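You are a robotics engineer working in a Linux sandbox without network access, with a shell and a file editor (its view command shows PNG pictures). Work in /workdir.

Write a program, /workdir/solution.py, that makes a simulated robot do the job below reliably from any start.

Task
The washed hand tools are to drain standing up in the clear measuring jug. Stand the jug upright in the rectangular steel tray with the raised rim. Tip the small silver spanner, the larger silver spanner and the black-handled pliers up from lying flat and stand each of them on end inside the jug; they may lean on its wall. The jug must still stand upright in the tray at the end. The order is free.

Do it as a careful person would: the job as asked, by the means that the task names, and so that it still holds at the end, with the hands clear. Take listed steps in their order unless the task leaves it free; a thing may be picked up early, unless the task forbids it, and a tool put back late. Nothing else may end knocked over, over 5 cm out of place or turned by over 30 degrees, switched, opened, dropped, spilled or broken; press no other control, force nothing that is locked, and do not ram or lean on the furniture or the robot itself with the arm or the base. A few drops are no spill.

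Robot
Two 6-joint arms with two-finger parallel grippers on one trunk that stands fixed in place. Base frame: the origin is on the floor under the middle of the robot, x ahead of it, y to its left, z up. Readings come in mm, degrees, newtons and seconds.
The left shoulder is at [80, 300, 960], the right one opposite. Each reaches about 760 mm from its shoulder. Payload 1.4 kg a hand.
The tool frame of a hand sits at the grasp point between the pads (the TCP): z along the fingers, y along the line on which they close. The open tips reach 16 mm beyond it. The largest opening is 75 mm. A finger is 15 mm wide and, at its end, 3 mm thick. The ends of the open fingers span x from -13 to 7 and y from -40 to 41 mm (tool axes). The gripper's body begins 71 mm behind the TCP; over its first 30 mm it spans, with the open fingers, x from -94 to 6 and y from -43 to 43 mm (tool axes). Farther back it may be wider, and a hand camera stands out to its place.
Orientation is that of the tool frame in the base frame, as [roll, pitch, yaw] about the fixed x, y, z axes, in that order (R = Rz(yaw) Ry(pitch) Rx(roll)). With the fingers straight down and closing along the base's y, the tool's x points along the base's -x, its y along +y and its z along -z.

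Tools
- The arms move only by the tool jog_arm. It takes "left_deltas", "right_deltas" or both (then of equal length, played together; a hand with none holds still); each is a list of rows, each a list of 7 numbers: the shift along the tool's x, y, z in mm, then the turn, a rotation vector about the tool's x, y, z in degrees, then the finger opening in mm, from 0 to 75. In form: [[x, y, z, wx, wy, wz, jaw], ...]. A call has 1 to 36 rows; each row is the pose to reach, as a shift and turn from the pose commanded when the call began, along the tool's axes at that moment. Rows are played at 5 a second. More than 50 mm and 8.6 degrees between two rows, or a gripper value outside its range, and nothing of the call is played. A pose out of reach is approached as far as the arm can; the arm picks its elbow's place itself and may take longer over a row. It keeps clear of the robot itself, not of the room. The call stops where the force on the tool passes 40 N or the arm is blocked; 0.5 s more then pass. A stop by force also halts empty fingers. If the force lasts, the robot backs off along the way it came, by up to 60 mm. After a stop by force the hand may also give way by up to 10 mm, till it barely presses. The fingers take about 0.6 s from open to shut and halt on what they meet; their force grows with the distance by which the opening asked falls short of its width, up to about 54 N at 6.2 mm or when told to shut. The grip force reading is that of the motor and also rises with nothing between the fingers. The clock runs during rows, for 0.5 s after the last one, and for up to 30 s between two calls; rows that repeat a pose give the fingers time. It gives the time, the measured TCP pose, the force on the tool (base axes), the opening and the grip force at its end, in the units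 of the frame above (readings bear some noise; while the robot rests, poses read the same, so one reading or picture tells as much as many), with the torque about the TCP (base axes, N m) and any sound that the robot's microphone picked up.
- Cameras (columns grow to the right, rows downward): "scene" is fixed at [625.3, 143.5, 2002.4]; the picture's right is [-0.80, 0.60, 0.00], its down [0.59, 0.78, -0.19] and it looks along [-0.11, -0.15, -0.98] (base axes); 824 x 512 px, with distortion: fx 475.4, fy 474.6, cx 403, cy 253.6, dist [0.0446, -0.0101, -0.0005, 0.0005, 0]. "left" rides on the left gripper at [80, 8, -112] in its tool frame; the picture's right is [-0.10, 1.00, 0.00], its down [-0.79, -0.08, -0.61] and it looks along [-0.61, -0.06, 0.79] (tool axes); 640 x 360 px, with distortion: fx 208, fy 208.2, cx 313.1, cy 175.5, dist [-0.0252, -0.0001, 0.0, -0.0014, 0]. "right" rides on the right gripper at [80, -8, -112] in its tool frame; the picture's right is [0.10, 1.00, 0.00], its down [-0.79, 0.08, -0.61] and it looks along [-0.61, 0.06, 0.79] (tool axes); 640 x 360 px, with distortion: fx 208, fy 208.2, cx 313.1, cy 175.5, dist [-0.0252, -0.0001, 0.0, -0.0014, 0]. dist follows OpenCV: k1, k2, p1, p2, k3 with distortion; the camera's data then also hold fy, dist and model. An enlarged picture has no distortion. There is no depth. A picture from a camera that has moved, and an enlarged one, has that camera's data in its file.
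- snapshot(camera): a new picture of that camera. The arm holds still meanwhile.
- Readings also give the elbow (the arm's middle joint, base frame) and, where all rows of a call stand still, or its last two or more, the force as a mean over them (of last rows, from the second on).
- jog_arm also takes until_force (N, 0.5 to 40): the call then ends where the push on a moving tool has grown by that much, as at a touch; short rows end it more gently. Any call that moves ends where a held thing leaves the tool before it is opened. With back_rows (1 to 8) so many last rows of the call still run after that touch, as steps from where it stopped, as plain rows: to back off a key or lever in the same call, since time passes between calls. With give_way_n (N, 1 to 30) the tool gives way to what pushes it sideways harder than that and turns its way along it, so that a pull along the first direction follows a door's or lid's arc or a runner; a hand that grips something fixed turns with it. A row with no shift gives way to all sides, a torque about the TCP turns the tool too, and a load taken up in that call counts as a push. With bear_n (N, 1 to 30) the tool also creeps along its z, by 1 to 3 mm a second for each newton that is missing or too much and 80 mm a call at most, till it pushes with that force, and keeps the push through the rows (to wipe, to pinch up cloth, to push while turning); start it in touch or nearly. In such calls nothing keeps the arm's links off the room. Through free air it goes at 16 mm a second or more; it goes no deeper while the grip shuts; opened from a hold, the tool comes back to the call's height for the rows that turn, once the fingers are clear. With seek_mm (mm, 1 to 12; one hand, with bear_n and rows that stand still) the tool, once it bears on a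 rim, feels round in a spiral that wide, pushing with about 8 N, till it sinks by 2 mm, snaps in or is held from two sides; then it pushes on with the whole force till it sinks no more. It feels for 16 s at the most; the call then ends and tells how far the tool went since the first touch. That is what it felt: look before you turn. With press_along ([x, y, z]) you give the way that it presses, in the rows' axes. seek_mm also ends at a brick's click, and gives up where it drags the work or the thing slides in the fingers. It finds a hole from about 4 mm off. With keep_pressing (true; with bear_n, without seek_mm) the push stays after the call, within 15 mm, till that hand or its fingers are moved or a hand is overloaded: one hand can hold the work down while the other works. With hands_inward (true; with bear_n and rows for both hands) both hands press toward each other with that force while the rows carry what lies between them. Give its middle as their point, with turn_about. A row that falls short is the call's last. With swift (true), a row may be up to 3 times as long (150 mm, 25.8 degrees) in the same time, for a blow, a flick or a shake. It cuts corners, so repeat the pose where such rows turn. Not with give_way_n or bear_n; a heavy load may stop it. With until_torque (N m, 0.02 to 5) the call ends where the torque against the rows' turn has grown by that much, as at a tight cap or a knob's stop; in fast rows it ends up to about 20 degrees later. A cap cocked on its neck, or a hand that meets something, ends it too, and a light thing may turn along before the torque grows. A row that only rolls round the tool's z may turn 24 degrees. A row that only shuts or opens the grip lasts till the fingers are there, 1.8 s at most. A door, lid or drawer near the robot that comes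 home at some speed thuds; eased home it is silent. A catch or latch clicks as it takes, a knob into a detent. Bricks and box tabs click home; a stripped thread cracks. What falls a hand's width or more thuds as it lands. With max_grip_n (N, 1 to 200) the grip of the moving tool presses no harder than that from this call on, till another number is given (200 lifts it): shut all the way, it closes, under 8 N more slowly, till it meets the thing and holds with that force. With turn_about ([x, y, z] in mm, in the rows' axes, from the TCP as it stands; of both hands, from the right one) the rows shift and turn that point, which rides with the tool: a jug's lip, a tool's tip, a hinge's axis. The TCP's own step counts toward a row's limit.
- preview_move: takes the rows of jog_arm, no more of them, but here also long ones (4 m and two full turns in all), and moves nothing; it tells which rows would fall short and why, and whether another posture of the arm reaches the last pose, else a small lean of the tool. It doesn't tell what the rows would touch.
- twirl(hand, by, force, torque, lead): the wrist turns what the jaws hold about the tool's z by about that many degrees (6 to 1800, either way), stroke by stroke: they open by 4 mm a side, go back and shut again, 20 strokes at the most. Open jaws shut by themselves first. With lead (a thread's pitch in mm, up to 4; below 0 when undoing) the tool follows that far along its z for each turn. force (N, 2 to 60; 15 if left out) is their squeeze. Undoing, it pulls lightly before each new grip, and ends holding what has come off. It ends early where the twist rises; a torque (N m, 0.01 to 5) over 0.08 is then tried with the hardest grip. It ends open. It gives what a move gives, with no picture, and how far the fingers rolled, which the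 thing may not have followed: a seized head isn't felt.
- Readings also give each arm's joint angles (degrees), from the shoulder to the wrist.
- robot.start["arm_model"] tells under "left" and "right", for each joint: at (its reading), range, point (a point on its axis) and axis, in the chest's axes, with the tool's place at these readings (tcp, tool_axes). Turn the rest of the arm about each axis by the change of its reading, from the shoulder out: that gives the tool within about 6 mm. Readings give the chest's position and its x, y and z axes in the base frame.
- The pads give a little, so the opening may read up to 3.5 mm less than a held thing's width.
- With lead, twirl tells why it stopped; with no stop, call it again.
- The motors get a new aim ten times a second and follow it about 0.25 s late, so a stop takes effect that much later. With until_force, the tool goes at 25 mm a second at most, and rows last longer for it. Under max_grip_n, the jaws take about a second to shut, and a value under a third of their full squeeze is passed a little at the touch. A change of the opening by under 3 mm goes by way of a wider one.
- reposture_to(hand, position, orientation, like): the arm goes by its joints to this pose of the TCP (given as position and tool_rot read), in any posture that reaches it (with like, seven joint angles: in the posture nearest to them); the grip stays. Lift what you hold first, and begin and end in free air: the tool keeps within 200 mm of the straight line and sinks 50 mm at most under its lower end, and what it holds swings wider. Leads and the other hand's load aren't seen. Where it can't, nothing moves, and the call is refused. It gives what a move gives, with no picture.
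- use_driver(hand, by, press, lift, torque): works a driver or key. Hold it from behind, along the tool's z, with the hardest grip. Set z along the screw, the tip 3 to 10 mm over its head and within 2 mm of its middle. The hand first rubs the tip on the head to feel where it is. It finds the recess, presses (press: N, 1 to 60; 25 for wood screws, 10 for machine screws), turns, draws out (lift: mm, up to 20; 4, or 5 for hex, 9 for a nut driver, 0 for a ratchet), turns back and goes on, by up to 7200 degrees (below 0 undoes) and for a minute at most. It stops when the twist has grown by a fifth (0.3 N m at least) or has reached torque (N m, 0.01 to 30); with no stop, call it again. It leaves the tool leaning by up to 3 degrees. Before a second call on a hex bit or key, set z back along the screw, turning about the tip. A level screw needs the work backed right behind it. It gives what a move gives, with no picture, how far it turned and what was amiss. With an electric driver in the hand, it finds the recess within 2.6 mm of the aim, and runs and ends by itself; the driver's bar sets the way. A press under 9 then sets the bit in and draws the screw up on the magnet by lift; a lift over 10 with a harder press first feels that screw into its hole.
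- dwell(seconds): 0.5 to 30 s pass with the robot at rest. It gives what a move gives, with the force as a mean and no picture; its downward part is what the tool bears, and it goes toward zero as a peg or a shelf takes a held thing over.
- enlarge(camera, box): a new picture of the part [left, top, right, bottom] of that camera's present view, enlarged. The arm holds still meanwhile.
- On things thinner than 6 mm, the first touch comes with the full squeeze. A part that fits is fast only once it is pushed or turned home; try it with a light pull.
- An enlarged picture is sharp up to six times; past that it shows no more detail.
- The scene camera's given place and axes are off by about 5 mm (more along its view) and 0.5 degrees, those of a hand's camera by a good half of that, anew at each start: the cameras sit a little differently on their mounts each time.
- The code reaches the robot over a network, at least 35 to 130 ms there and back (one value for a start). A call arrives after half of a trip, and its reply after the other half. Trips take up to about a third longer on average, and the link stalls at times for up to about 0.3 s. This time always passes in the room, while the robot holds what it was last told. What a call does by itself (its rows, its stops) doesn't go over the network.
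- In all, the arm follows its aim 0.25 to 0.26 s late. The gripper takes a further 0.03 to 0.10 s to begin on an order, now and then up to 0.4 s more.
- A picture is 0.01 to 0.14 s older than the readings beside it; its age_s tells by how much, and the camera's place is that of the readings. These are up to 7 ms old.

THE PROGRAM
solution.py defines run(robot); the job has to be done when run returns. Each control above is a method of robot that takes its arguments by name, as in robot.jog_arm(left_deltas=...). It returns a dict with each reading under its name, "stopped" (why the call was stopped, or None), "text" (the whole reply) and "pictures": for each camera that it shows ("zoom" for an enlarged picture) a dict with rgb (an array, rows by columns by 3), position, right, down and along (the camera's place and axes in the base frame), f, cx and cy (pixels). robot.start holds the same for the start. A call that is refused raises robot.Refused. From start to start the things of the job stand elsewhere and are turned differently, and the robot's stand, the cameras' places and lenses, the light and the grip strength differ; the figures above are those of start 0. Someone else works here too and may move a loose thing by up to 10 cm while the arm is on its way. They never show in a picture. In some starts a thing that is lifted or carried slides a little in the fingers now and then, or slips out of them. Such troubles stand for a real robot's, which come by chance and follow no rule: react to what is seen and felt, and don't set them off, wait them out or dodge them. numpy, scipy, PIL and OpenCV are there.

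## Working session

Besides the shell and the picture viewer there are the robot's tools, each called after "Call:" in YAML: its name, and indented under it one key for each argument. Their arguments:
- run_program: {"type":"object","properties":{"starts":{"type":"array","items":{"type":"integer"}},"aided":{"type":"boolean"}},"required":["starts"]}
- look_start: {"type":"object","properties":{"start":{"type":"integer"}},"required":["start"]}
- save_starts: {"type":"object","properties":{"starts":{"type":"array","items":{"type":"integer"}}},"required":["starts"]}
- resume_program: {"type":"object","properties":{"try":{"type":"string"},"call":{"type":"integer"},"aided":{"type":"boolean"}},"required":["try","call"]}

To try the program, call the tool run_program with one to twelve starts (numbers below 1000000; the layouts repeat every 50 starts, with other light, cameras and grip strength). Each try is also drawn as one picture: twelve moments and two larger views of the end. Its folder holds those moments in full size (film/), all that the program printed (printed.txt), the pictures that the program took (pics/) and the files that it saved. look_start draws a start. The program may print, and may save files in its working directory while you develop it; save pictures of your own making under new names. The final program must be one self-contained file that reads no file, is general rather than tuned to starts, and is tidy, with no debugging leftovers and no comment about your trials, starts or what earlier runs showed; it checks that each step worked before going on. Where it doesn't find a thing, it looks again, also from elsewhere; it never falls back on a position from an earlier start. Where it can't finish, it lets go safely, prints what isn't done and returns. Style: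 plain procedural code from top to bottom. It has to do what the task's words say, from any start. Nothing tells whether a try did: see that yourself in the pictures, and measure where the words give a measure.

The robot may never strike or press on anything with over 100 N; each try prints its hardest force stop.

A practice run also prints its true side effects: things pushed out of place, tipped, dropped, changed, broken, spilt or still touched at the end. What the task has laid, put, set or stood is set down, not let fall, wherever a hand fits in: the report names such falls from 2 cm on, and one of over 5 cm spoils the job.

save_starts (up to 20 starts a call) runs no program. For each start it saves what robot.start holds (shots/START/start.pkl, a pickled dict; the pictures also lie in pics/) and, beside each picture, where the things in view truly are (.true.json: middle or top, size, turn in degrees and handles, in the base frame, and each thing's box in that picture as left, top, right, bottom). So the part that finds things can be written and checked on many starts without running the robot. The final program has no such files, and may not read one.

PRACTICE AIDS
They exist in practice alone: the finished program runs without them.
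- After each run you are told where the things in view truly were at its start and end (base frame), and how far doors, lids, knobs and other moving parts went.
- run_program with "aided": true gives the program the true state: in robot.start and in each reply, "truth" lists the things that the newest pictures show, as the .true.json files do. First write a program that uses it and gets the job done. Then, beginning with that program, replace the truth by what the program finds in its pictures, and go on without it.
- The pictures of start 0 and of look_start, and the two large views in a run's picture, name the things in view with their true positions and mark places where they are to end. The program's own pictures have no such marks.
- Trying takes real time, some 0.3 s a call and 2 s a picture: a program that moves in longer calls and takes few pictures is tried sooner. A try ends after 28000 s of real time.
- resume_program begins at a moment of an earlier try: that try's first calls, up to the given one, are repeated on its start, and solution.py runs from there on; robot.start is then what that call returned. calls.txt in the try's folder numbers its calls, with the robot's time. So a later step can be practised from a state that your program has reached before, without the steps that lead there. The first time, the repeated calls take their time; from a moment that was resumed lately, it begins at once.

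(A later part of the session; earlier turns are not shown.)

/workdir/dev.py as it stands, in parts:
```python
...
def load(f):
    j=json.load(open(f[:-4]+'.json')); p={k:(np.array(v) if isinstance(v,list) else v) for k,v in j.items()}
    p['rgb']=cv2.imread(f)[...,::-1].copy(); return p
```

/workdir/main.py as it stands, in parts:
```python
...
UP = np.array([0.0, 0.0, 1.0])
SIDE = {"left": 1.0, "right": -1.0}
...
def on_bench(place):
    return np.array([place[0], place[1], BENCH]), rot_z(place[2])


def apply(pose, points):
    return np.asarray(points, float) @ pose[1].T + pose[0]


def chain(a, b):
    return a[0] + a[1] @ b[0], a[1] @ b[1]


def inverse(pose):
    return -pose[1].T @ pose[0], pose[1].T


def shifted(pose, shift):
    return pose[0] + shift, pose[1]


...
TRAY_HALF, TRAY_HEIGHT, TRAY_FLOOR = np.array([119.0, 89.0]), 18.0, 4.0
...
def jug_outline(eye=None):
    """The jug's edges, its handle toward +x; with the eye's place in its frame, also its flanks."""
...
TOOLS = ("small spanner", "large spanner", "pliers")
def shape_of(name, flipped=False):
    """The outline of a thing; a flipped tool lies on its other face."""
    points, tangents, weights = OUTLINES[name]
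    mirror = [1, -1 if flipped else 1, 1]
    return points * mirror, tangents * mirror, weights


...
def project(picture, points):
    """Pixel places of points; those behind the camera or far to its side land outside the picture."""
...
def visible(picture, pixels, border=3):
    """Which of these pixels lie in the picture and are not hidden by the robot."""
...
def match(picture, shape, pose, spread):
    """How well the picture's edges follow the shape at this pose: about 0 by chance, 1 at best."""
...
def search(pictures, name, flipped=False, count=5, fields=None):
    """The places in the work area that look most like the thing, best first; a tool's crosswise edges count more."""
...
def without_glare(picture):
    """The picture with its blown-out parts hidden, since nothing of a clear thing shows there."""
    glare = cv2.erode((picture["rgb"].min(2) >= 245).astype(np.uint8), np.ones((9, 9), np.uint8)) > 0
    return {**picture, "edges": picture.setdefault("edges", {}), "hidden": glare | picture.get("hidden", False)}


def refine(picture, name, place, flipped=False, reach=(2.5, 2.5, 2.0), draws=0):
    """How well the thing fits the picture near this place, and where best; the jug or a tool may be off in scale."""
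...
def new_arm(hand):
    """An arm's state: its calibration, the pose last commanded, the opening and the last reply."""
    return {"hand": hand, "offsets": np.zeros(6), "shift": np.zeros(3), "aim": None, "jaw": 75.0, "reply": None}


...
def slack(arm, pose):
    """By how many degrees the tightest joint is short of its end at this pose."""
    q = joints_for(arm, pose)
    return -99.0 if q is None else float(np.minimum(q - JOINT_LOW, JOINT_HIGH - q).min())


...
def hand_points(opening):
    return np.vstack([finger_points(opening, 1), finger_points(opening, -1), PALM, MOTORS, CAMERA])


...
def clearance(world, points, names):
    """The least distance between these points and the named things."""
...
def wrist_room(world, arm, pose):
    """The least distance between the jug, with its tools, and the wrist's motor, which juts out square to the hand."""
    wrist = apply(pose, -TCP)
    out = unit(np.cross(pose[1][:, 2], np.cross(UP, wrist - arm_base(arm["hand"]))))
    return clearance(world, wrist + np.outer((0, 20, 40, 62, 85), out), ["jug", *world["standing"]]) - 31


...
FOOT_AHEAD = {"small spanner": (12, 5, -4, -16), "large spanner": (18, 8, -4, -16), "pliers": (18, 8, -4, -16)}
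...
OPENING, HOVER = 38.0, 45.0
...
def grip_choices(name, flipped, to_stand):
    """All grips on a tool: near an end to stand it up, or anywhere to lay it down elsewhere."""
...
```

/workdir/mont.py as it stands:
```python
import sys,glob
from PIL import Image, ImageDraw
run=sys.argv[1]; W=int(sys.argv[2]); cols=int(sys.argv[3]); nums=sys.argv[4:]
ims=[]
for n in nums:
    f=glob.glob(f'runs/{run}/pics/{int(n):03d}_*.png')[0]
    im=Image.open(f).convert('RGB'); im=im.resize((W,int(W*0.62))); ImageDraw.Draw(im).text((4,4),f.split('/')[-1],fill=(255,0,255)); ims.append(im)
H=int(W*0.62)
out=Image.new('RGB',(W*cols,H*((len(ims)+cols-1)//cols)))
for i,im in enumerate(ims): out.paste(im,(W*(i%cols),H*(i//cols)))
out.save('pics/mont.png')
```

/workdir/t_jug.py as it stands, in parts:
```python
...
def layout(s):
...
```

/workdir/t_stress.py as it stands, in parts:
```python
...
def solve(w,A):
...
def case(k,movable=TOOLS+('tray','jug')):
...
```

View /workdir/pics/mont.png

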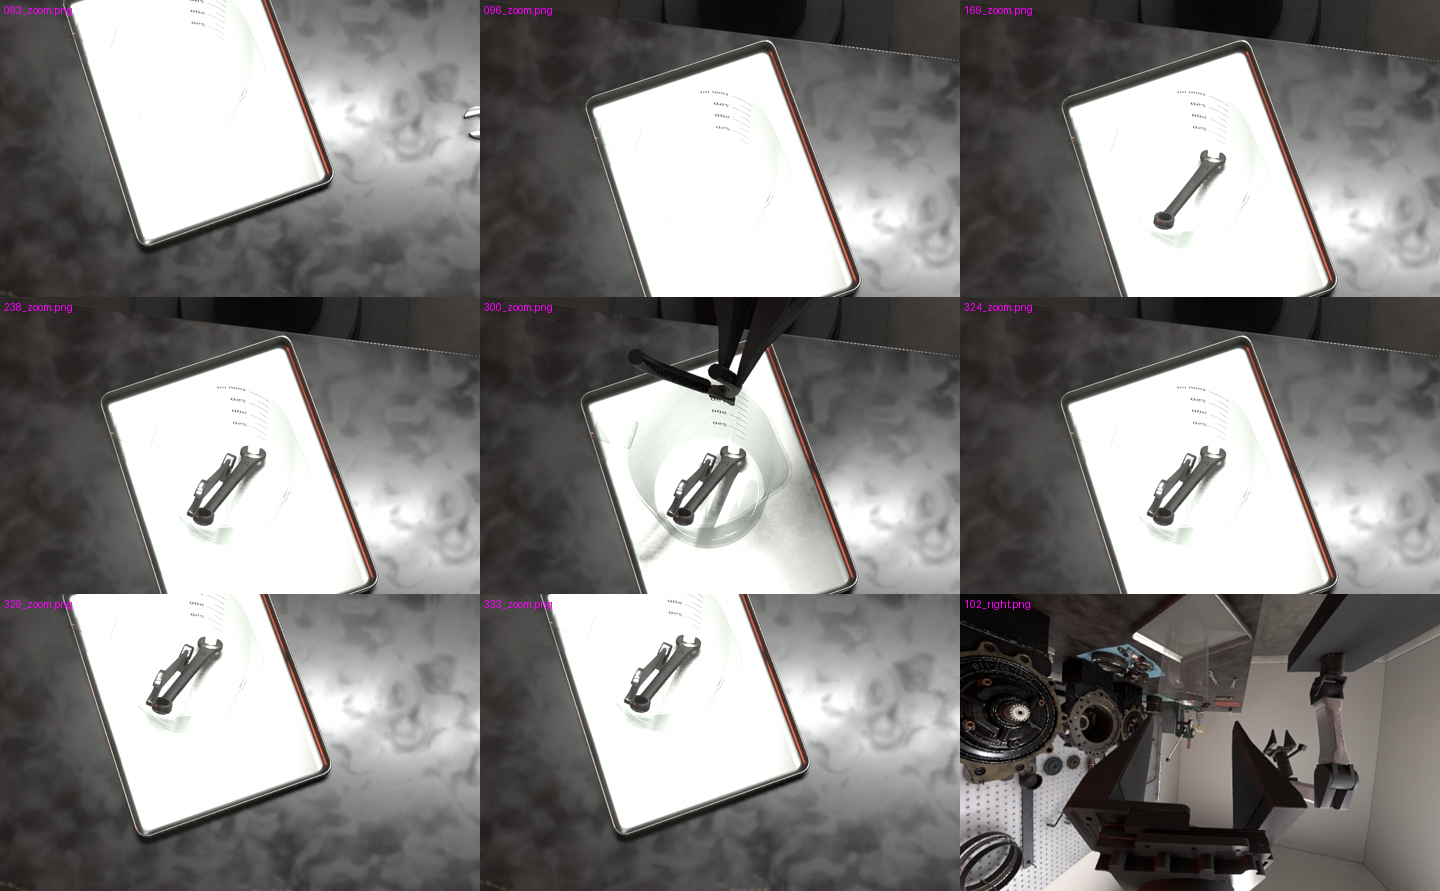

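```bash
cd /workdir
python - <<'E'
import glob,json
print(' '.join(f"{z.split('/')[-1][:-5].replace('_zoom','z')}:{int(json.load(open(z))['f'])}" for z in sorted(glob.glob('runs/064_start619/pics/*.json'))[-95:]))
E
cat t_after.py | head -30
```

```text
087z:2511 091_left:208 123z:1789 124z:2027 125z:2663 126z:2708 127z:2511 128z:1141 132_right:208 136_left:208 151z:2027 152_right:208 181z:1141 182z:2701 183z:2701 184z:2701 185z:2504 186z:2516 187z:2499 188z:2660 189z:2701 190z:2660 191z:2723 192z:1789 193z:2027 194z:2663 195z:2511 196z:1141 200_right:208 203_left:208 222z:1141 223z:1789 224z:2027 225z:2663 227z:2511 228z:1036 229z:1055 230z:1076 231z:1091 232z:2640 233z:2660 234z:1789 235z:2027 236z:2511 237z:2640 240_left:208 261z:2511 262z:1789 263z:2027 264z:2548 265z:2640 267_left:208 297z:1789 298z:2027 299z:2605 300z:2640 301z:1137 304_right:208 308_left:208 326z:2027 327_right:208 347z:1137 348z:1789 349z:2027 350z:2605 351z:2640 352z:1789 353z:2027 354z:2605 355z:2660 356z:1137 360_right:208 363_left:208 380z:2027 381_right:208 409z:1137 410z:2516 411z:2514 412z:2640 413z:2621 414z:2561 415z:2681 416z:2695 417z:2550 418z:2494 419z:2640 420z:1789 421z:2027 422z:2660 423z:1789 424z:2015 425z:2660 426z:1789 427z:2015 428z:2660
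import pickle,glob,numpy as np
from main import *
np.set_printoptions(precision=1,suppress=True,linewidth=200)
for f in sorted(glob.glob('runs/*/side*.pkl')):
    D=pickle.load(open(f,'rb')); n=D['name']; b,a=D['scene_before'],D['scene_after']
    w={'things':{'jug':{'place':D['jug']},'tray':{'place':D['tray']}},'standing':{},'edge':300,'edge seen':False}
    g=[(s,p,fl) for fl in (0,1) for s,p in search([a],n,fl,10,{}) if not impossible(w,n,p,fl)]; g.sort(key=lambda x:-x[0]); o=[]
    for s,p,fl in g[:3]:
        fit,p=refine(a,n,p,fl); o.append(f"{fit:.2f}/{refine(b,n,p,fl)[0]:.2f}{'' if has_ends(a,n,p,fl) else 'x'}")
    print(f[9:],n[:5],str(D['result'])[-22:],round(change_in_jug(b,a,D['jug'])),*o)
```

View /workdir/runs/064_start619/film.png

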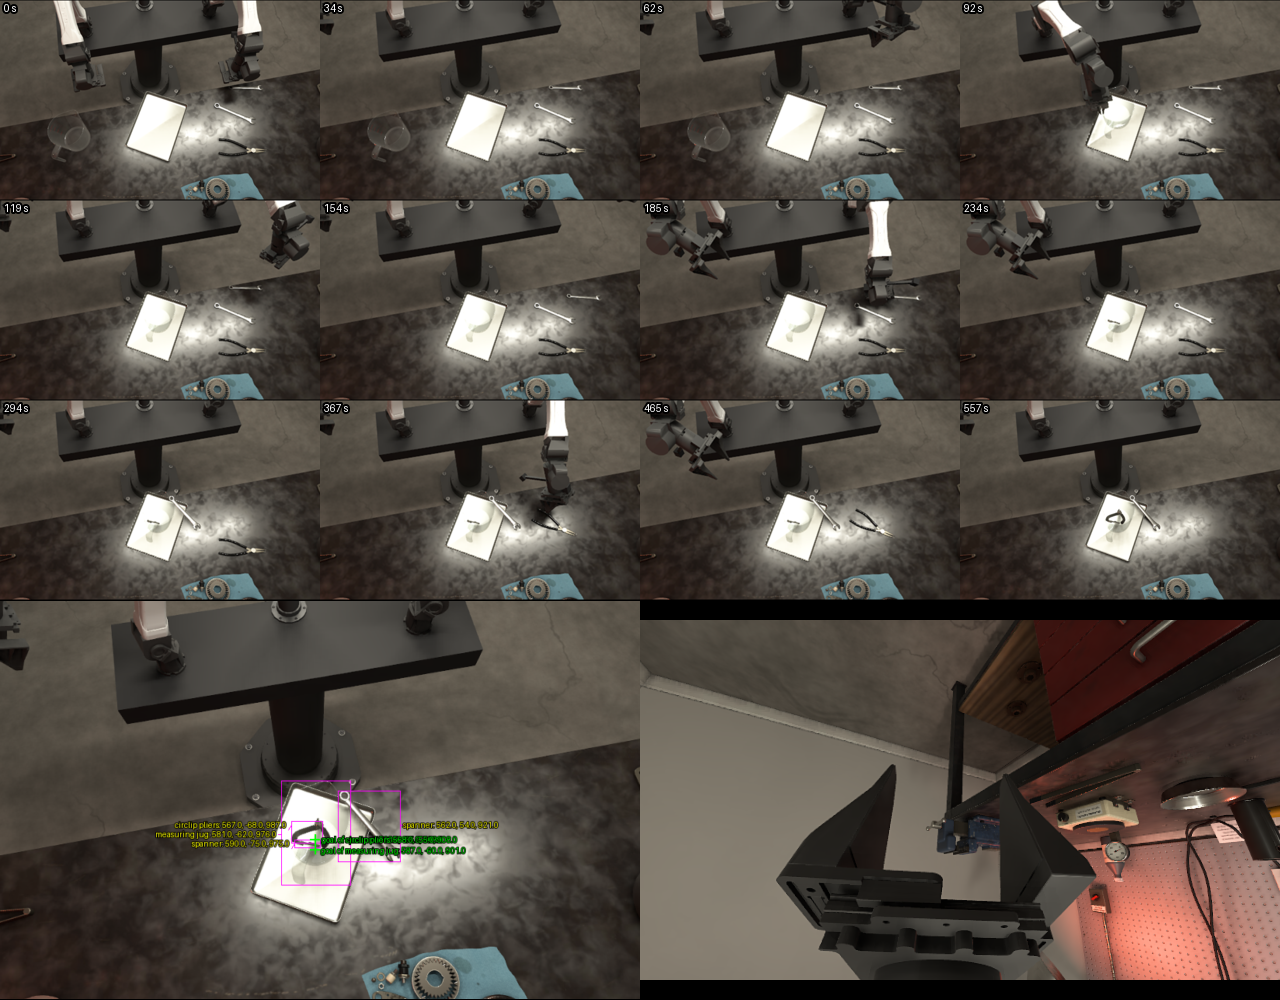

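```bash
cd /workdir && python mont.py 064_start619 600 2 428 427; sed -n '/^PALM/,/^def jug_distance/p' main.py; sed -n '/^def tray_distance/,/^def tool_points/p' main.py; sed -n '/^def open_space/,/^# ----.*looking/p' main.py
```

```text
PALM = np.array([[x, y, z] for x in (7, -25, -60, -95) for y in (-43, -20, 0, 20, 43) for z in (-68, -90)], float)
MOTORS = np.vstack([arc(-44, 0, 31, z)[:-1:7] for z in (-115, -150, -195)])
CAMERA = np.array([[x, y, z] for x, z in ((107, -124), (88, -139), (93, -104), (74, -119), (45, -112), (15, -112))
                   for y in (-20, 0, 20)], float)


def hand_points(opening):
    return np.vstack([finger_points(opening, 1), finger_points(opening, -1), PALM, MOTORS, CAMERA])


def covered(picture, bodies):
    """The mask of the pixels that these convex bodies, each given by points, cover in a picture."""
    mask = np.zeros(picture["rgb"].shape[:2], np.uint8)
    for points in bodies:
        cv2.fillConvexPoly(mask, cv2.convexHull(project(picture, points).astype(np.int32)), 1)
    return cv2.dilate(mask, np.ones((11, 11), np.uint8)) > 0


def gripper_bodies(opening):
    return [finger_points(opening, 1), finger_points(opening, -1), np.vstack([PALM, MOTORS[:9]])]


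def moved_picture(picture, motion):
    """The same picture, its camera's pose changed by a rigid motion."""
    axes = {axis: motion[1] @ picture[axis] for axis in ("right", "down", "along")}
    return {**picture, **axes, "position": apply(motion, picture["position"])}


def hand_view(picture, hand, q, opening):
    """A hand camera's picture with the camera given in the tool frame and the hand masked out."""
    view = moved_picture(picture, inverse(forward(hand, q)))
    return {**view, "q": q, "edges": {}, "hidden": covered(view, gripper_bodies(opening))}


# ---------------------------------------------------------------- calibration of a hand

def straight_lines(view):
    """The picture's straight edges, as normals of their planes of sight (tool axes) and lengths."""
    grey = (255 * (view["rgb"].mean(2) / 255) ** 0.55).astype(np.uint8)
    ends = cv2.createLineSegmentDetector(cv2.LSD_REFINE_STD, 0.8, 0.6, 1.2).detect(grey)[0].reshape(-1, 2, 2)
    lengths = np.linalg.norm(ends[:, 0] - ends[:, 1], axis=1)
    middles = np.clip(ends.mean(1), 0, np.array(grey.shape[::-1]) - 1).astype(int)
    keep = (lengths > 16) & ~view["hidden"][middles[:, 1], middles[:, 0]]
    lens = np.array([[view["f"], 0, view["cx"]], [0, view["fy"], view["cy"]], [0, 0, 1]])
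    flat = cv2.undistortPoints(ends[keep].reshape(-1, 1, 2).astype(float), lens, np.array(view["dist"], float))
    rays = flat.reshape(-1, 2, 2) @ np.array([view["right"], view["down"]]) + view["along"]
    return unit(np.cross(rays[:, 0], rays[:, 1])), lengths[keep]


def calibrate_turn(arm, views, tray_yaw):
    """Joint offsets with which the straight edges run along the room's and the tray's axes."""
    directions = np.hstack([np.eye(3), rot_z(tray_yaw)[:, :2]])
    lines = [straight_lines(view) for view in views]
    lengths = np.concatenate([line[1] for line in lines])
    spread = np.array([[0.8, 0, 0, 0], [0, 0.3, 0, 0], [0, 0.3, 0, 0], [0, 2.4, 0, 0], [0, 0, 2.5, 0], [0, 0, 0, 4.0]])

    def score(x, tolerance):
        normals = np.vstack([line[0] @ forward(arm["hand"], view["q"] + spread @ x)[1].T
                             for view, line in zip(views, lines)])
        miss = np.abs(normals @ directions).min(1) / (0.004 * tolerance + 0.25 / lengths)
        return np.average(np.exp(-0.5 * miss ** 2), weights=np.minimum(lengths, 100))

    x, fit = best_fit(score, np.ones(4), (5, 2.5, 1), draws=600)
    return spread @ x, fit


def seen_near(view, pose, things):
    """One shape, in the base frame, of all the edges of the things near a hand at this pose."""
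    parts = []
    for name, thing in things.items():
        frame = on_bench(thing["place"])
        eye = apply(chain(inverse(frame), pose), view["position"])
        points, tangents, weights = tray_outline(eye) if name == "tray" else shape_of(name, thing["flipped"])
        share = 3 if name == "tray" else 1
        parts.append((apply(frame, points), tangents @ frame[1].T, share * weights / weights.sum()))
    points, tangents, weights = (np.concatenate(part) for part in zip(*parts))
    near = np.linalg.norm(points - pose[0], axis=1) < 350
    return points[near], tangents[near], weights[near]


def calibrate(arm, views, things):
    """Sets the arm's joint offsets and shift so that its views agree with the scene; gives the fit."""
    offsets, turn_fit = calibrate_turn(arm, views, things["tray"]["place"][2])
    shapes = [seen_near(view, forward(arm["hand"], view["q"] + offsets), things) for view in views]

    def varied(x):
        return {**arm, "shift": x[:3], "offsets": offsets + [x[3], x[4], x[5], x[6] - x[4] - x[5], x[7], x[8]]}

    def score(x, spread):
        trial = varied(np.r_[x, np.zeros(9 - len(x))])
        return np.mean([match(view, shape, inverse(true_pose(trial, view["q"])), spread)
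                        for view, shape in zip(views, shapes)])

    shift, _ = best_fit(score, (12, 12, 10), (4, 2, 1), draws=900)
    x, fit = best_fit(lambda x, spread: score(x + np.r_[shift, np.zeros(6)], spread),
                      (5, 5, 3, 0.25, 0.6, 0.6, 0.25, 0.25, 0.25), (2.5, 1))
    arm.update(varied(x + np.r_[shift, np.zeros(6)]))
    return turn_fit, fit


# ---------------------------------------------------------------- room to move

def box_distance(points, low, high):
    beyond = np.maximum(np.array(low) - points, points - np.array(high))
    return np.linalg.norm(np.maximum(beyond, 0), axis=1) + np.minimum(beyond.max(1), 0)


def jug_distance(points, place):
def tray_distance(points, place):
    """Distances from the tray's rim."""
    p = apply(inverse(on_bench(place)), points)
    aside = box_distance(p[:, :2], 2 - TRAY_HALF, TRAY_HALF - 2)
    return np.hypot(aside, np.maximum(p[:, 2] - TRAY_HEIGHT, 0)) - 3


def tool_points(name, thing):
def open_space(world, points, floor, names):
    """The least distance from the things, from a level and from the back and the ends of the bench."""
    back = box_distance(points, (world["edge"] + 420, -2000, 0), (2000, 2000, BENCH + 300))
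    ends = box_distance(np.abs(points), (world["edge"], 720, 0), (2000, 2000, BENCH + 100))
    return min(clearance(world, points, names), points[:, 2].min() - floor, back.min(), ends.min())


# ---------------------------------------------------------------- moving an arm

def eased(start, path):
    """The same path with shorter steps at its ends, so that the soft joints swing less."""
    speeds = np.minimum(1, np.minimum(np.arange(1, len(path) + 5), np.arange(len(path) + 4, 0, -1)) / 5)
    along = np.cumsum(speeds) / speeds.sum() * len(path)
    return np.stack([np.interp(along, np.arange(len(path) + 1), joint) for joint in np.vstack([start, path]).T], 1)


def play(robot, arm, path, opening=None):
    """Moves the arm through these joint angles; False where it was stopped on the way or fell short."""
    hand = arm["hand"]
    arm["jaw"] = arm["jaw"] if opening is None else float(opening)
    while len(path):
        back = inverse(forward(hand, arm["aim"]))
        turned = [np.linalg.norm(turn_vector(back[1] @ forward(hand, q)[1])) > 130 for q in path[:32]]
        count = (turned + [True]).index(True)
        part, path = eased(arm["aim"], path[:count]) if count > 1 else path[:1], path[count:]
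        steps = [chain(back, forward(hand, q)) for q in part]
        rows = [[*map(float, p), *map(float, turn_vector(R)), arm["jaw"]] for p, R in steps]
        arm["reply"], arm["aim"] = robot.jog_arm(**{hand + "_deltas": rows}), part[-1]
        if arm["reply"]["stopped"] or "out of reach" in arm["reply"]["text"]:
            arm["aim"] = read_joints(arm)
            return False
    return True


def joint_steps(hand, start, goal, step=35):
    """Joint angles from the start to the goal, so close that the hand makes short, even steps."""
    poses = [forward(hand, q) for q in np.linspace(start, goal, 9)]
    need = max(max(np.linalg.norm(a[0] - b[0]) / step, np.linalg.norm(turn_vector(a[1].T @ b[1])) / 6)
               for a, b in zip(poses, poses[1:]))
    return list(np.linspace(start, goal, int(8 * need) + 2)[1:])


def steps_through(arm, waypoints, step=35):
    waypoints = [arm["aim"], *waypoints]
    legs = [(a, b) for a, b in zip(waypoints, waypoints[1:]) if np.abs(a - b).max() > 0.01]
    return [q for a, b in legs for q in joint_steps(arm["hand"], a, b, step)] or [waypoints[-1]]


def within_reach(arm, pose, most=60):
    """The pose itself or, where the arm needs it, the pose with the fingers leaning outward."""
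    axis = unit(np.cross(pose[0] - arm_base(arm["hand"]), UP))
    for lean in range(most):
        leaning = pose[0], turn(axis * lean) @ pose[1]
        if slack(arm, leaning) > 0.5:
            return leaning
    return None


def aimed_pose(arm):
    return true_pose(arm, arm["aim"])


def poses_between(start, goal, count):
    twist = turn_vector(goal[1] @ start[1].T)
    return [(start[0] + t * (goal[0] - start[0]), turn(t * twist) @ start[1]) for t in np.arange(1, count + 1) / count]


def follow(robot, arm, poses, step=20, opening=None):
    """Moves the hand through these poses; False where one is out of reach or the move was stopped."""
    poses = [within_reach(arm, pose) for pose in poses]
    if any(pose is None for pose in poses):
        return False
    return play(robot, arm, steps_through(arm, [joints_for(arm, pose) for pose in poses], step), opening)


def move(robot, arm, pose, step=20, opening=None):
    """Moves the hand to a pose along a straight line."""
    start = aimed_pose(arm)
    count = int(np.linalg.norm(pose[0] - start[0]) / step) + 1
    return follow(robot, arm, poses_between(start, pose, count), step + 1, opening)


def move_by(robot, arm, shift, step=20):
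    return move(robot, arm, shifted(aimed_pose(arm), shift), step)


def grip_width(arm):
    return arm["reply"][arm["hand"] + "_grip_width"]


def holding(arm):
    """Whether the shut fingers have something between them; on a thin wall they barely stay apart, but press harder."""
    squeeze = arm["reply"][arm["hand"] + "_gripper_force"]
    return arm["jaw"] == 0 and grip_width(arm) > (0.4 if squeeze > 49 else 1.5)


def set_jaws(robot, arm, opening):
    play(robot, arm, [arm["aim"]], opening)


def lag(arm):
    """Where the hand is, counted from where it was told to be."""
    return hand_pose(arm)[0] - aimed_pose(arm)[0]


def lower_to_touch(robot, arm, lowest, press, highest=np.inf):
    """Goes down in short steps till the hand stays so far above its command; False where it felt nothing.

    Above the highest place for a touch, only a firm stop counts: the joints' friction feels like a light one.
    """
    heights = [hand_pose(arm)[0][2]]
    while heights[-1] > lowest and lag(arm)[2] < press + 12 and move_by(robot, arm, -4 * UP):
        heights.append(hand_pose(arm)[0][2])
        if len(heights) > 2 and heights[-3] - heights[-1] < 3 and lag(arm)[2] > press and heights[-1] < highest:
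            return True
    return lag(arm)[2] >= press + 12


def let_go(robot, arm):
    """Sets down whatever the hand still holds, right where it is, and lifts the hand off it."""
    if holding(arm):
        lower_to_touch(robot, arm, BENCH, 6)
        set_jaws(robot, arm, 40)
        move_by(robot, arm, 65 * UP, 12)


def route(world, arm, goal, floor, load):
    """Waypoints to the goal on which the hand and its load stay clear, raised no more than needed."""
    points = np.vstack([hand_points(arm["jaw"]), *([load[1]] if load else [])])
    names = all_but(load[0]) if load else all_but()

    def room_at(pose):
        return min(open_space(world, apply(pose, points), floor, names), wrist_room(world, arm, pose))

    ends = [true_pose(arm, q) for q in (arm["aim"], goal)]
    end_room = [room_at(pose) for pose in ends]

    def shortfall(q):
        pose = true_pose(arm, q)
        near_ends = [room - 6 + 0.25 * np.linalg.norm(pose[0] - end[0]) for room, end in zip(end_room, ends)]
        return min(45 if load else 30, *near_ends) - room_at(pose)

    raises, raising = (0, 6, 12, 20, 30, 42, 60, 80), np.array([0, 0.6, 0.7, 0, 0, 0])
    best = np.inf, None
    for first, last in sorted(((a, b) for a in raises for b in raises), key=sum):
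        waypoints = [np.maximum(q - up * raising, JOINT_LOW + 1) for q, up in ((arm["aim"], first), (goal, last))]
        worst = max(shortfall(q) for q in steps_through(arm, waypoints + [goal]))
        best = min(best, (worst, waypoints + [goal]), key=lambda b: b[0])
        if worst <= 0:
            break
    return best[1]


def travel(robot, world, arm, pose, floor=BENCH, load=None, opening=None):
    """Takes the hand to a pose round the things; a load is (name, its points in the tool frame)."""
    pose = within_reach(arm, pose)
    if pose is None:
        return False
    waypoints = route(world, arm, joints_for(arm, pose), floor, load)
    return play(robot, arm, steps_through(arm, waypoints, 25 if load else 40), opening)


def settle_parked(robot, arm):
    """Sets the arm's command to the parked pose outright, which clears any error left by a stop."""
    position, R = forward(arm["hand"], PARKED)
    angles = Rotation.from_matrix(R).as_euler("xyz", degrees=True)
    arm["reply"] = robot.reposture_to(hand=arm["hand"], position=position.tolist(), orientation=angles.tolist())
    arm["aim"] = PARKED


def park(robot, world, arm):
    """Takes the empty hand up and out of the scene camera's view of the bench."""
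    if arm["aim"] is not PARKED:
        travel(robot, world, arm, true_pose(arm, PARKED), BENCH + JUG_HEIGHT)
        settle_parked(robot, arm)


def clear_hands(robot, world):
    for arm in world["arms"].values():
        let_go(robot, arm)
    for arm in sorted(world["arms"].values(), key=lambda arm: arm["jaw"]):
        park(robot, world, arm)


def first_parking(robot, arms):
    rows = [[10 * i, 0, -30 * i, 0, 0, 0, 75] for i in range(1, 5)]
    for hand, arm in arms.items():
        if robot.start[hand + "_position"][2] < BENCH + 100:
            robot.jog_arm(**{hand + "_deltas": rows})
        settle_parked(robot, arm)


# ---------------------------------------------------------------- looking at the bench
```

View /workdir/pics/mont.png

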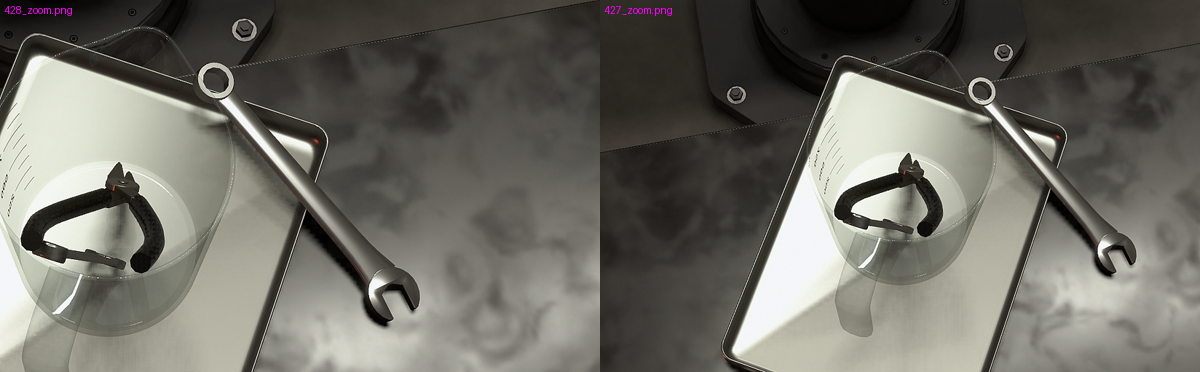

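```bash
cd /workdir && cat t_stress.py; nproc; sed -n '/^def new_arm/,/^def finger_points/p' main.py; sed -n '/^def finger_points/,/^PALM/p' main.py; sed -n '/^def forward/,/^def new_arm/p' main.py | head -70
```

```text
from t_jug import *
def arms_for(rng,k):
    A={h:new_arm(h) for h in SIDE}
    if k>=20:
        for a in A.values(): a['offsets']=rng.normal(size=6)*[.5,.5,.5,2.5,2,2.5]; a['shift']=rng.normal(size=3)*[9,7,4]
    return A
def solve(w,A):
    o=[]
    for it in range(22):
        waiting=[n for n in TOOLS if n in w['things']]
        if not waiting: return True,o
        p=plan_tools(w,A)
        if p is None: return False,o+['FAIL',{n:w['things'][n]['place'].round().astype(int).tolist() for n in waiting},w['edge'],w['things']['jug']['place'].round().tolist()]
        act,a,n,r=p; h='R' if a['hand']=='right' else ''
        if act is put_in_jug:
            g=r[0]; P=plan_standing(w,a,n,g)[1]; w['standing'][n]=w['things'].pop(n); w['standing'][n]['pose']=chain(inverse(on_bench(w['things']['jug']['place'])),P); o.append(h+n[0]+(f"b{g['roll']}" if g['roll'] else '')+(f"x{g['pose'][0][0]:.0f}a{g['tilt']}C{g['cost']:.0f}" if n[0]=='s' else ''))
        elif act is relay: o.append(f"{h}{n[0]}:lay({np.linalg.norm(r[1][:2]-w['things'][n]['place'][:2]):.0f})"); w['things'][n]['place']=r[1]
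        else: o.append(f"{h}{n[0]}:rake{r[2]}({np.linalg.norm(r[3][:2]-w['things'][n]['place'][:2]):.0f})"); w['things'][n]['place']=r[3]
    return False,o
def case(k,movable=TOOLS+('tray','jug')):
    rng=np.random.default_rng(k); w=layout(k%20); A=arms_for(rng,k); T=w['things']; n=''
    if k%20==3: T['tray']['place']=np.array([636,-96,-74.])
    for m in TOOLS: T[m]['flipped']=bool(rng.integers(2)) and m!='pliers'
    if k>=20:
        n=movable[rng.integers(len(movable))]; p0=T[n]['place']
        for _ in range(500):
            ang=rng.uniform(0,6.283); p=p0+np.r_[rng.uniform(30,100)*np.array([np.cos(ang),np.sin(ang)]),rng.uniform(-70,70)]
            pts=apply(on_bench(p),shape_of(n,T[n]['flipped'])[0][::2])
            if pts[:,0].min()>w['edge']+8 and clearance(w,pts,all_but(n))>3 and pts[:,0].max()<w['edge']+(340 if n in TOOLS else 320): T[n]['place']=p; break
    for a in nearer_first(A,T['jug']):
        p=plan_jug(w,a)
        if p: T['jug']['place']=p[1]+np.r_[rng.normal(size=2)*5,0]; return w,A,n
    return None,A,(n,T['jug']['place'],T['tray']['place'])
if __name__=='__main__':
    for k in range(int(sys.argv[1]),int(sys.argv[2])):
        t=time.time(); w,A,n=case(k)
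        if w is None: print(k,'no jug plan',n); continue
        ok,o=solve(w,A)
        if k<20 or not ok or len(o)>7: print(k,n[:2],ok,*o,f'{time.time()-t:.0f}s',flush=True)
2
def new_arm(hand):
    """An arm's state: its calibration, the pose last commanded, the opening and the last reply."""
    return {"hand": hand, "offsets": np.zeros(6), "shift": np.zeros(3), "aim": None, "jaw": 75.0, "reply": None}


def true_pose(arm, q):
    return shifted(forward(arm["hand"], q + arm["offsets"]), arm["shift"])


def joints_for(arm, pose):
    q = backward(arm["hand"], shifted(pose, -arm["shift"]))
    return None if q is None else q - arm["offsets"]


def slack(arm, pose):
    """By how many degrees the tightest joint is short of its end at this pose."""
    q = joints_for(arm, pose)
    return -99.0 if q is None else float(np.minimum(q - JOINT_LOW, JOINT_HIGH - q).min())


def read_joints(arm):
    return np.delete(np.array(arm["reply"][arm["hand"] + "_joint angles"]), 2)


def hand_pose(arm):
    return true_pose(arm, read_joints(arm))


def finger_points(opening, side):
def finger_points(opening, side):
    sections = [(16, -5, 3), (4, -16, 5), (-8, -27, 8), (-20, -38, 11), (-32, -50, 15), (-48, -70, 20),
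                (-60, -100, 25), (-70, -100, 25)]
    return np.array([[x, side * (opening / 2 + d), z] for z, back, thickness in sections
                     for x in np.linspace(6.5, back, int((6.5 - back) / 25) + 2) for d in (0, thickness)])


PALM = np.array([[x, y, z] for x in (7, -25, -60, -95) for y in (-43, -20, 0, 20, 43) for z in (-68, -90)], float)
def forward(hand, q):
    """The pose of the hand at these six joint angles."""
    s = SIDE[hand]
    heading = rot_z(-s * q[0])
    R = rot_y(q[1] + q[2] + q[3])
    wrist = [20, 0, 0] + UPPER_ARM * rot_y(q[1])[:, 2] + rot_y(q[1] + q[2]) @ FOREARM + WRIST * R[:, 2]
    R = heading @ R @ rot_x(-s * (q[4] - 90)) @ rot_z(-s * q[5])
    return arm_base(hand) + heading @ wrist + R @ TCP, R


def backward(hand, pose):
    """The joint angles for a pose of the hand, or None where the arm is too short."""
    s = SIDE[hand]
    wrist = pose[0] - pose[1] @ TCP - arm_base(hand)
    heading = azimuth(wrist)
    M = rot_z(-heading) @ pose[1]
    pitch = np.arctan2(M[0, 2], M[2, 2]) % (2 * np.pi)
    out, up = np.hypot(wrist[0], wrist[1]) - 20 - WRIST * np.sin(pitch), wrist[2] - WRIST * np.cos(pitch)
    span, forearm = np.hypot(out, up), np.hypot(FOREARM[0], FOREARM[2])
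    if not 100 < span < UPPER_ARM + forearm:
        return None
    shoulder = np.arctan2(out, up) - np.arccos((span ** 2 + UPPER_ARM ** 2 - forearm ** 2) / (2 * UPPER_ARM * span))
    elbow = (np.arccos((span ** 2 - UPPER_ARM ** 2 - forearm ** 2) / (2 * UPPER_ARM * forearm))
             + np.arctan2(-FOREARM[0], FOREARM[2]))
    swing, roll = np.pi / 2 + s * np.arcsin(M[1, 2]), -s * np.arctan2(M[1, 0], M[1, 1])
    return np.r_[-s * heading, np.degrees([shoulder, elbow, pitch - shoulder - elbow, swing, roll])]


def new_arm(hand):
```

```bash
cd /workdir && cat > t_drop.py <<'E'
from t_stress import *
def dropped(k):
    rng=np.random.default_rng(1000+k); w,A,_=case(20+k%200,('pliers',))
    if w is None: return None
    T=w['things']; n=TOOLS[k%3]
    for m in TOOLS:
        if m!=n: del T[m]
    jug=T['jug']['place']
    for _ in range(2000):
        ang=rng.uniform(-0.3,3.4); p=np.r_[jug[:2]+rng.uniform(60,190)*np.array([np.cos(ang),np.sin(ang)]),rng.uniform(-180,180)]
        pts=apply(on_bench(p),shape_of(n,False)[0][::2])
        if p[0]>w['edge']+20 and p[0]<jug[0]+70 and np.linalg.norm(pts[:,:2]-jug[:2],axis=1).min()>54 and pts[:,0].min()>w['edge']-25: break
    T[n].update(place=p,flipped=False)
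    inside=(np.abs(apply(inverse(on_bench(T['tray']['place'])),pts)[:,:2])<TRAY_HALF).all(1).mean()
    return w,A,n,inside,np.linalg.norm(pts[:,:2]-jug[:2],axis=1).min()
if __name__=='__main__':
    bad=0;N=0
    for k in range(int(sys.argv[1]),int(sys.argv[2])):
        c=dropped(k)
        if c is None: continue
        w,A,n,inside,gap=c; t=time.time(); rel=w['things'][n]['place']-w['things']['jug']['place']*[1,1,0]
        ok,o=solve(w,A); N+=1; bad+=not ok
        if not ok or len(sys.argv)>3: print(k,n[:2],f'in{inside:.1f} gap{gap:.0f}',rel.round(),'jug',w['things']['jug']['place'][:2].round(),ok,*[x for x in o if isinstance(x,str)],f'{time.time()-t:.0f}s',flush=True)
    print('failed',bad,'of',N)
E
cat > t_619.py <<'E'
from t_jug import *
import json
from PIL import Image
def pic(f):
    d=json.load(open(f+'.json')); d={k:np.array(v) if isinstance(v,list) else v for k,v in d.items()}; d['rgb']=np.array(Image.open(f+'.png').convert('RGB')); return d
def world619():
    w=layout(19); T=w['things']; T['tray']['place']=np.array([587,-60,-31.]); T['jug']['place']=np.array([568,-55,-29.]); del T['small spanner'],T['pliers']
    T['large spanner']['place']=np.array([562,54,30.]); return w
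if __name__=='__main__':
    w=world619(); n='large spanner'; p=pic('runs/064_start619/pics/428_zoom')
    print(w['edge'],[refine(p,n,np.array([562,54,y]),f,(8,8,4),500) for y in (30,210) for f in (False,)])
    for yaw in (30,210):
      w['things'][n]['place'][2]=yaw
      for h in SIDE:
        a=new_arm(h); res=[]
        for g in grip_choices(n,False,False):
            pose=chain(on_bench(w['things'][n]['place']),g['pose']); pts=apply(pose,hand_points(OPENING))
            r=(min(slack(a,shifted(pose,z*UP))-1 for z in (-18,10)),clearance(w,pts,['tray'])-3,clearance(w,pts,['jug'])-15,wrist_room(w,a,pose)-12)
            res.append((min(r),np.round(r),g['pose'][0].round(),g['tilt']))
        for r in sorted(res,key=lambda r:-r[0])[:3]: print(yaw,h,*r[1:])
E
python t_619.py; (timeout 500 python t_drop.py 0 30 > /tmp/d1.txt & timeout 500 python t_drop.py 30 60 > /tmp/d2.txt; wait); cat /tmp/d1.txt /tmp/d2.txt
```

```text
473.0 [(0.6043407118286243, array([556.2,  54.8,  25.9])), (0.49380920788625093, array([562.2,  50.8, 205.5]))]
30 left [ -7.   2. -11.  -9.] [39. -0. 16.] -45
30 left [  8.  -3. -10. -12.] [-60.   0.  17.] 20
30 left [ 19.  -5. -15. -10.] [-38.  -0.  16.] -45
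30 right [ 41.  -5. -15.  10.] [-38.  -0.  16.] -45
30 right [ 52.  -2. -15.  23.] [-65.  -0.  16.] -45
30 right [ 12.  -6. -15. -10.] [15. -0. 16.] -45
210 left [-10.  -5. -14.   0.] [56.  0. 17.] -30
210 left [ 12.  -5. -14.  -3.] [58.  0. 17.] -38
210 left [ 22.  -5. -15.   2.] [59.  0. 16.] -45
210 right [ 14.  -5. -14.   8.] [56.  0. 17.] -30
210 right [ 36.  -5. -14.  14.] [58.  0. 17.] -38
210 right [ 49.  -5. -15.  20.] [59.  0. 16.] -45
1 la in0.8 gap63 [ -67.   18. -108.] jug [496.  74.] False FAIL 2s
2 pl in0.8 gap54 [ 70.  29. 123.] jug [538. -80.] False FAIL 1s
7 la in0.8 gap54 [ 17.  84. -51.] jug [516.  68.] False FAIL 1s
10 la in0.3 gap74 [  46.  125. -150.] jug [619.  25.] False FAIL 1s
13 la in0.9 gap64 [-62.  34.  62.] jug [504.  66.] False FAIL 1s
18 sm in0.5 gap60 [-38. 113. 134.] jug [493.  28.] False FAIL 1s
21 sm in0.7 gap58 [ 33.  62. 177.] jug [497.  69.] False FAIL 1s
24 sm in0.5 gap88 [ 59.  73. -47.] jug [541.  -9.] False FAIL 1s
28 la in0.8 gap64 [ 33.  65. 139.] jug [570. -15.] False FAIL 1s
failed 9 of 30
30 sm in1.0 gap57 [ 53.  34. 113.] jug [605.  13.] False FAIL 1s
34 la in0.5 gap84 [ 41.  85. 139.] jug [471.  25.] False FAIL 1s
39 sm in0.5 gap65 [  5. 103.  43.] jug [563. -49.] False FAIL 1s
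40 la in0.4 gap55 [ 20. 119.  51.] jug [532.  19.] False FAIL 1s
42 sm in0.6 gap56 [57. 92. 27.] jug [527. -75.] False FAIL 1s
45 sm in1.0 gap94 [-95.  30.  79.] jug [449.  -9.] False FAIL 2s
46 la in0.7 gap87 [ 14. 100. -28.] jug [463.  35.] False FAIL 1s
48 sm in1.0 gap66 [ 43.  58. 131.] jug [565. -18.] False FAIL 1s
51 sm in0.5 gap78 [ -71.   48. -110.] jug [473.  -3.] False FAIL 2s
54 sm in0.7 gap105 [ -83.   75. -123.] jug [477.  18.] False FAIL 2s
57 sm in0.1 gap85 [ 47. 114. -62.] jug [532. -65.] False FAIL 1s
58 la in0.2 gap78 [  61.   93. -179.] jug [501.  28.] False FAIL 1s
failed 12 of 30
```

```bash
cd /workdir; cat > t_slips2.py <<'E'
import sys,glob,re,numpy as np
def P(x,n):
    m=re.search(n+r'\[(-?\d+),(-?\d+),(\d+)\]y(-?\d+)t(\d+)',x); return list(map(float,m.groups())) if m else None
o=[]
for f in sorted(glob.glob('runs/0*/log.txt')):
    L=open(f).read().split('\n')
    for i,l in enumerate(L):
        if re.match(r'(put_in_jug|pick_up|lay_down)\(',l) and 'slipped' in l and not (l.startswith('put_in_jug') and any(x.startswith('pick_up') and 'slipped' in x for x in L[i-2:i])):
            n=re.search('small|large|pliers',l)[0]
            a=next((x for x in L[i:i+80] if n+'[' in x and x.startswith('  #')),None); j=next((x for x in L[i:i+80] if 'jug[' in x),None)
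            if a and j:
                s,j=P(a,n),P(j,'jug'); o.append((np.hypot(s[0]-j[0],s[1]-j[1]),f[5:-8].replace('start',''),n[0],int(s[2]),int(s[4])))
print(len(o)); print(*[f'{d:.0f}:{r}:{n}z{z}t{t}' for d,r,n,z,t in sorted(o)])
E
python t_slips2.py
```

```text
46
12:028_64:lz981t124 159:028_69:pz915t18 178:040_76:lz904t179 229:043_204:lz904t1 230:022_12:lz904t1 230:029_103:pz905t180 232:058_88:sz903t1 239:028_103:sz903t1 245:028_58:lz904t179 250:058_87:lz904t1 256:022_0:pz905t0 262:027_57:pz905t0 291:032_71:sz903t1 296:040_76:sz3t1 298:027_10:lz904t1 301:049_331:lz904t1 301:027_10:lz904t1 304:038_29:pz905t0 305:028_69:pz905t0 307:045_259:pz905t0 312:058_9:pz905t0 321:040_76:pz905t0 324:029_66:lz904t1 326:040_76:pz905t0 337:050_424:sz903t1 339:050_424:sz903t1 347:027_50:sz907t5 349:050_434:sz903t1 355:025_7:lz904t1 360:046_33:pz905t0 363:046_12:pz905t0 365:046_12:pz905t0 368:027_10:pz905t0 370:040_77:lz904t1 371:049_322:pz905t180 371:046_12:sz903t1 373:027_10:pz905t0 380:058_36:pz905t0 380:025_12:pz905t0 386:046_62:pz905t0 404:043_204:sz903t1 407:032_71:pz905t0 407:029_153:lz904t1 412:029_153:lz904t1 430:045_33:sz903t1 586:016_12:pz5t180
```

```bash
cd /workdir && cat > t_616.py <<'E'
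from t_619 import *
def share(p,place):
    sh=jug_outline(apply(inverse(on_bench(place)),p['position'])); g=without_glare(p)
    return sh[2][visible(g,project(g,apply(on_bench(place),sh[0])))].sum()/sh[2].sum()
R='runs/064_start616/pics/'
tray=np.array([480,45,-153.])
w={'things':{'tray':{'place':tray}},'standing':{},'edge':320,'edge seen':True,'empty places':[]}
tiles=[pic(R+f'{n}_zoom') for n in (325,326,327,328)]
g=sorted(search(tiles,'jug',False,12,{}),key=lambda g:-g[0])
p=pic(R+'329_zoom'); q=pic(R+'324_zoom')
for s,pl in g:
    if np.linalg.norm(pl[:2]-tray[:2])<150:
        pp=p if pl[0]>500 else q; f,pl2=refine(pp,'jug',pl); print(round(s,2),pl.round(),round(f,2),pl2.round(),'share',round(share(pp,pl2),2),'in tray',apply(inverse(on_bench(tray)),on_bench(pl2)[0]).round())
best=max((refine(pic(R+'300_zoom'),'jug',np.array([x,y,yaw])) for x in (450,465) for y in (35,50) for yaw in (-110,-90)),key=lambda f:f[0]); print('shaded',best)
for n in (85,96,121,169,191,238,276,300,324):
    p=pic(R+f'{n:03d}_zoom'); f,pl=refine(p,'jug',best[1]); print(n,round(f,2),pl.round(),round(share(p,pl),2),round(refine(p,'jug',best[1],reach=(1,1,1))[0],2))
print(np.asarray(pic(R+'324_zoom')['rgb'])[200:330:20,330:560:25].min(2))
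E
python t_616.py; sed -n '/^def log_grey/,/^def match/p' main.py; sed -n '/^def jug_outline/,/^def shape_of/p' main.py
```

```text
0.28 [550.  96. 258.] 0.47 [551.  97. 255.] share 0.57 in tray [-87. -14.   0.]
0.27 [566.  58. 162.] 0.4 [567.  57. 162.] share 0.48 in tray [-83.  29.   0.]
0.23 [568.  46. 168.] 0.36 [570.  47. 171.] share 0.52 in tray [-81.  39.   0.]
0.22 [536. 114. 168.] 0.36 [535. 115. 170.] share 0.66 in tray [-81. -38.   0.]
0.22 [486. 190. 156.] 0.26 [485. 191. 157.] share 0.89 in tray [ -71. -128.    0.]
0.21 [476.  14.  78.] 0.37 [478.  14.  79.] share 0.48 in tray [16. 26.  0.]
0.21 [466.  52. 342.] 0.38 [467.  51. 342.] share 0.57 in tray [  9. -11.   0.]
0.2 [550.  84. 330.] 0.36 [550.  88. 323.] share 0.48 in tray [-82.  -6.   0.]
0.2 [490.  14.  66.] 0.32 [484.  13.  71.] share 0.45 in tray [11. 30.  0.]
shaded (0.24082321278445684, array([ 480.6,   35.4, -108.4]))
85 0.22 [ 480.   37. -106.] 0.27 0.22
96 0.24 [ 479.   37. -106.] 0.29 0.23
121 0.25 [ 481.   37. -107.] 0.69 0.25
169 0.26 [ 481.   36. -108.] 0.35 0.26
191 0.29 [ 482.   36. -107.] 0.43 0.3
238 0.28 [ 480.   37. -106.] 0.38 0.28
276 0.27 [ 481.   37. -106.] 0.37 0.27
300 0.42 [ 490.   38. -110.] 0.82 0.24
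324 0.27 [ 481.   37. -106.] 0.37 0.27
[[255 255 254 253 255 254 242 255 108 115]
 [255 255 255 254 255 254 246 254 255 136]
 [255 255 255 254 255 255 250 233 255  47]
 [255 255 255 255 255 254 253 239 254  52]
 [255 255 255 255 112 212 255 242 254 253]
 [255 255  93  88  98 255 255 255 255 254]
 [255  92 255  66 242 255 254 254 255 255]]
def log_grey(picture):
    return np.log(picture["rgb"].astype(np.float32).mean(2) + 12)


def edge_field(grey, valid=None, blur=1.0):
    """Edge directions as complex numbers of doubled angle, of length 1 at clear edges."""
    grey = cv2.GaussianBlur(grey, (0, 0), blur)
    slope = cv2.Sobel(grey, cv2.CV_32F, 1, 0) + 1j * cv2.Sobel(grey, cv2.CV_32F, 0, 1)
    valid = np.ones(grey.shape, bool) if valid is None else valid
    size = np.abs(slope).astype(np.float32)
    nearby = cv2.resize(cv2.medianBlur(size[::6, ::6].copy(), 5), size.shape[::-1])
    noise = 2.5 * np.minimum(nearby, np.median(size[valid])) + 0.008
    return (-slope ** 2 / (size ** 2 + noise ** 2) * valid).astype(np.complex64)


def smooth(field, sigma):
    return cv2.GaussianBlur(field.real.copy(), (0, 0), sigma) + 1j * cv2.GaussianBlur(field.imag.copy(), (0, 0), sigma)


def edges(picture, spread):
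    """The picture's edge field, spread over so many pixels."""
    cache = picture.setdefault("edges", {})
    if 0 not in cache:
        cache[0] = edge_field(log_grey(picture))
    if spread not in cache:
        cache[spread] = smooth(cache[0], spread)
    return cache[spread]


def match(picture, shape, pose, spread):
def jug_outline(eye=None):
    """The jug's edges, its handle toward +x; with the eye's place in its frame, also its flanks."""
    spout = [[-41.7, 41.7], [-56, 23.5], [-67, 9.5], [-71, 3], [-71, -3], [-67, -9.5], [-56, -23.5], [-41.7, -41.7]]
    curves = [(arc(0, 0, JUG_RIM, JUG_HEIGHT - 1, -135, 135), 1), (polyline(spout, JUG_HEIGHT - 1), 1.5),
              (arc(0, 0, JUG_BASE, 3), 0.7), (arc(0, 0, 45, JUG_FLOOR), 0.3)]
    curves += [(polyline([[62, y], [88, y]], 133), 2) for y in (11, -11)]
    if eye is not None:
        bar = np.array([94.0, 0, 0])
        section = np.array([6.5, 11, 0])
        across = section * unit(section * np.cross(UP, eye - bar))
        curves += [(bar + s * across + np.outer([35, 120], UP), 0.5) for s in (1, -1)]
        reach = JUG_BASE + (JUG_RIM - JUG_BASE) * eye[2] / JUG_HEIGHT
        if np.hypot(eye[0], eye[1]) > 1.1 * reach:
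            spread = np.degrees(np.arccos(reach / np.hypot(eye[0], eye[1])))
            flank = np.array([[JUG_BASE, 0, 5], [JUG_RIM - 2, 0, 120]])
            curves += [(flank @ rot_z(azimuth(eye) + s * spread).T, 0.5) for s in (1, -1)]
    return outline(curves, 4)


OUTLINES = {
    "small spanner": spanner_outline(-62.3, 8.2, 5.7, 61, 11.5, 5.1, [5.2, 4.5, 5.4, 6.3, 7.4], 3.5),
    "large spanner": spanner_outline(-76.2, 10.8, 7.3, 75, 15, 6.6, [6.9, 6.1, 7.2, 8.3, 9.7], 4.5),
    "pliers": pliers_outline(),
    "tray": tray_outline(),
    "jug": jug_outline(),
}
TOOLS = ("small spanner", "large spanner", "pliers")


def shape_of(name, flipped=False):
```

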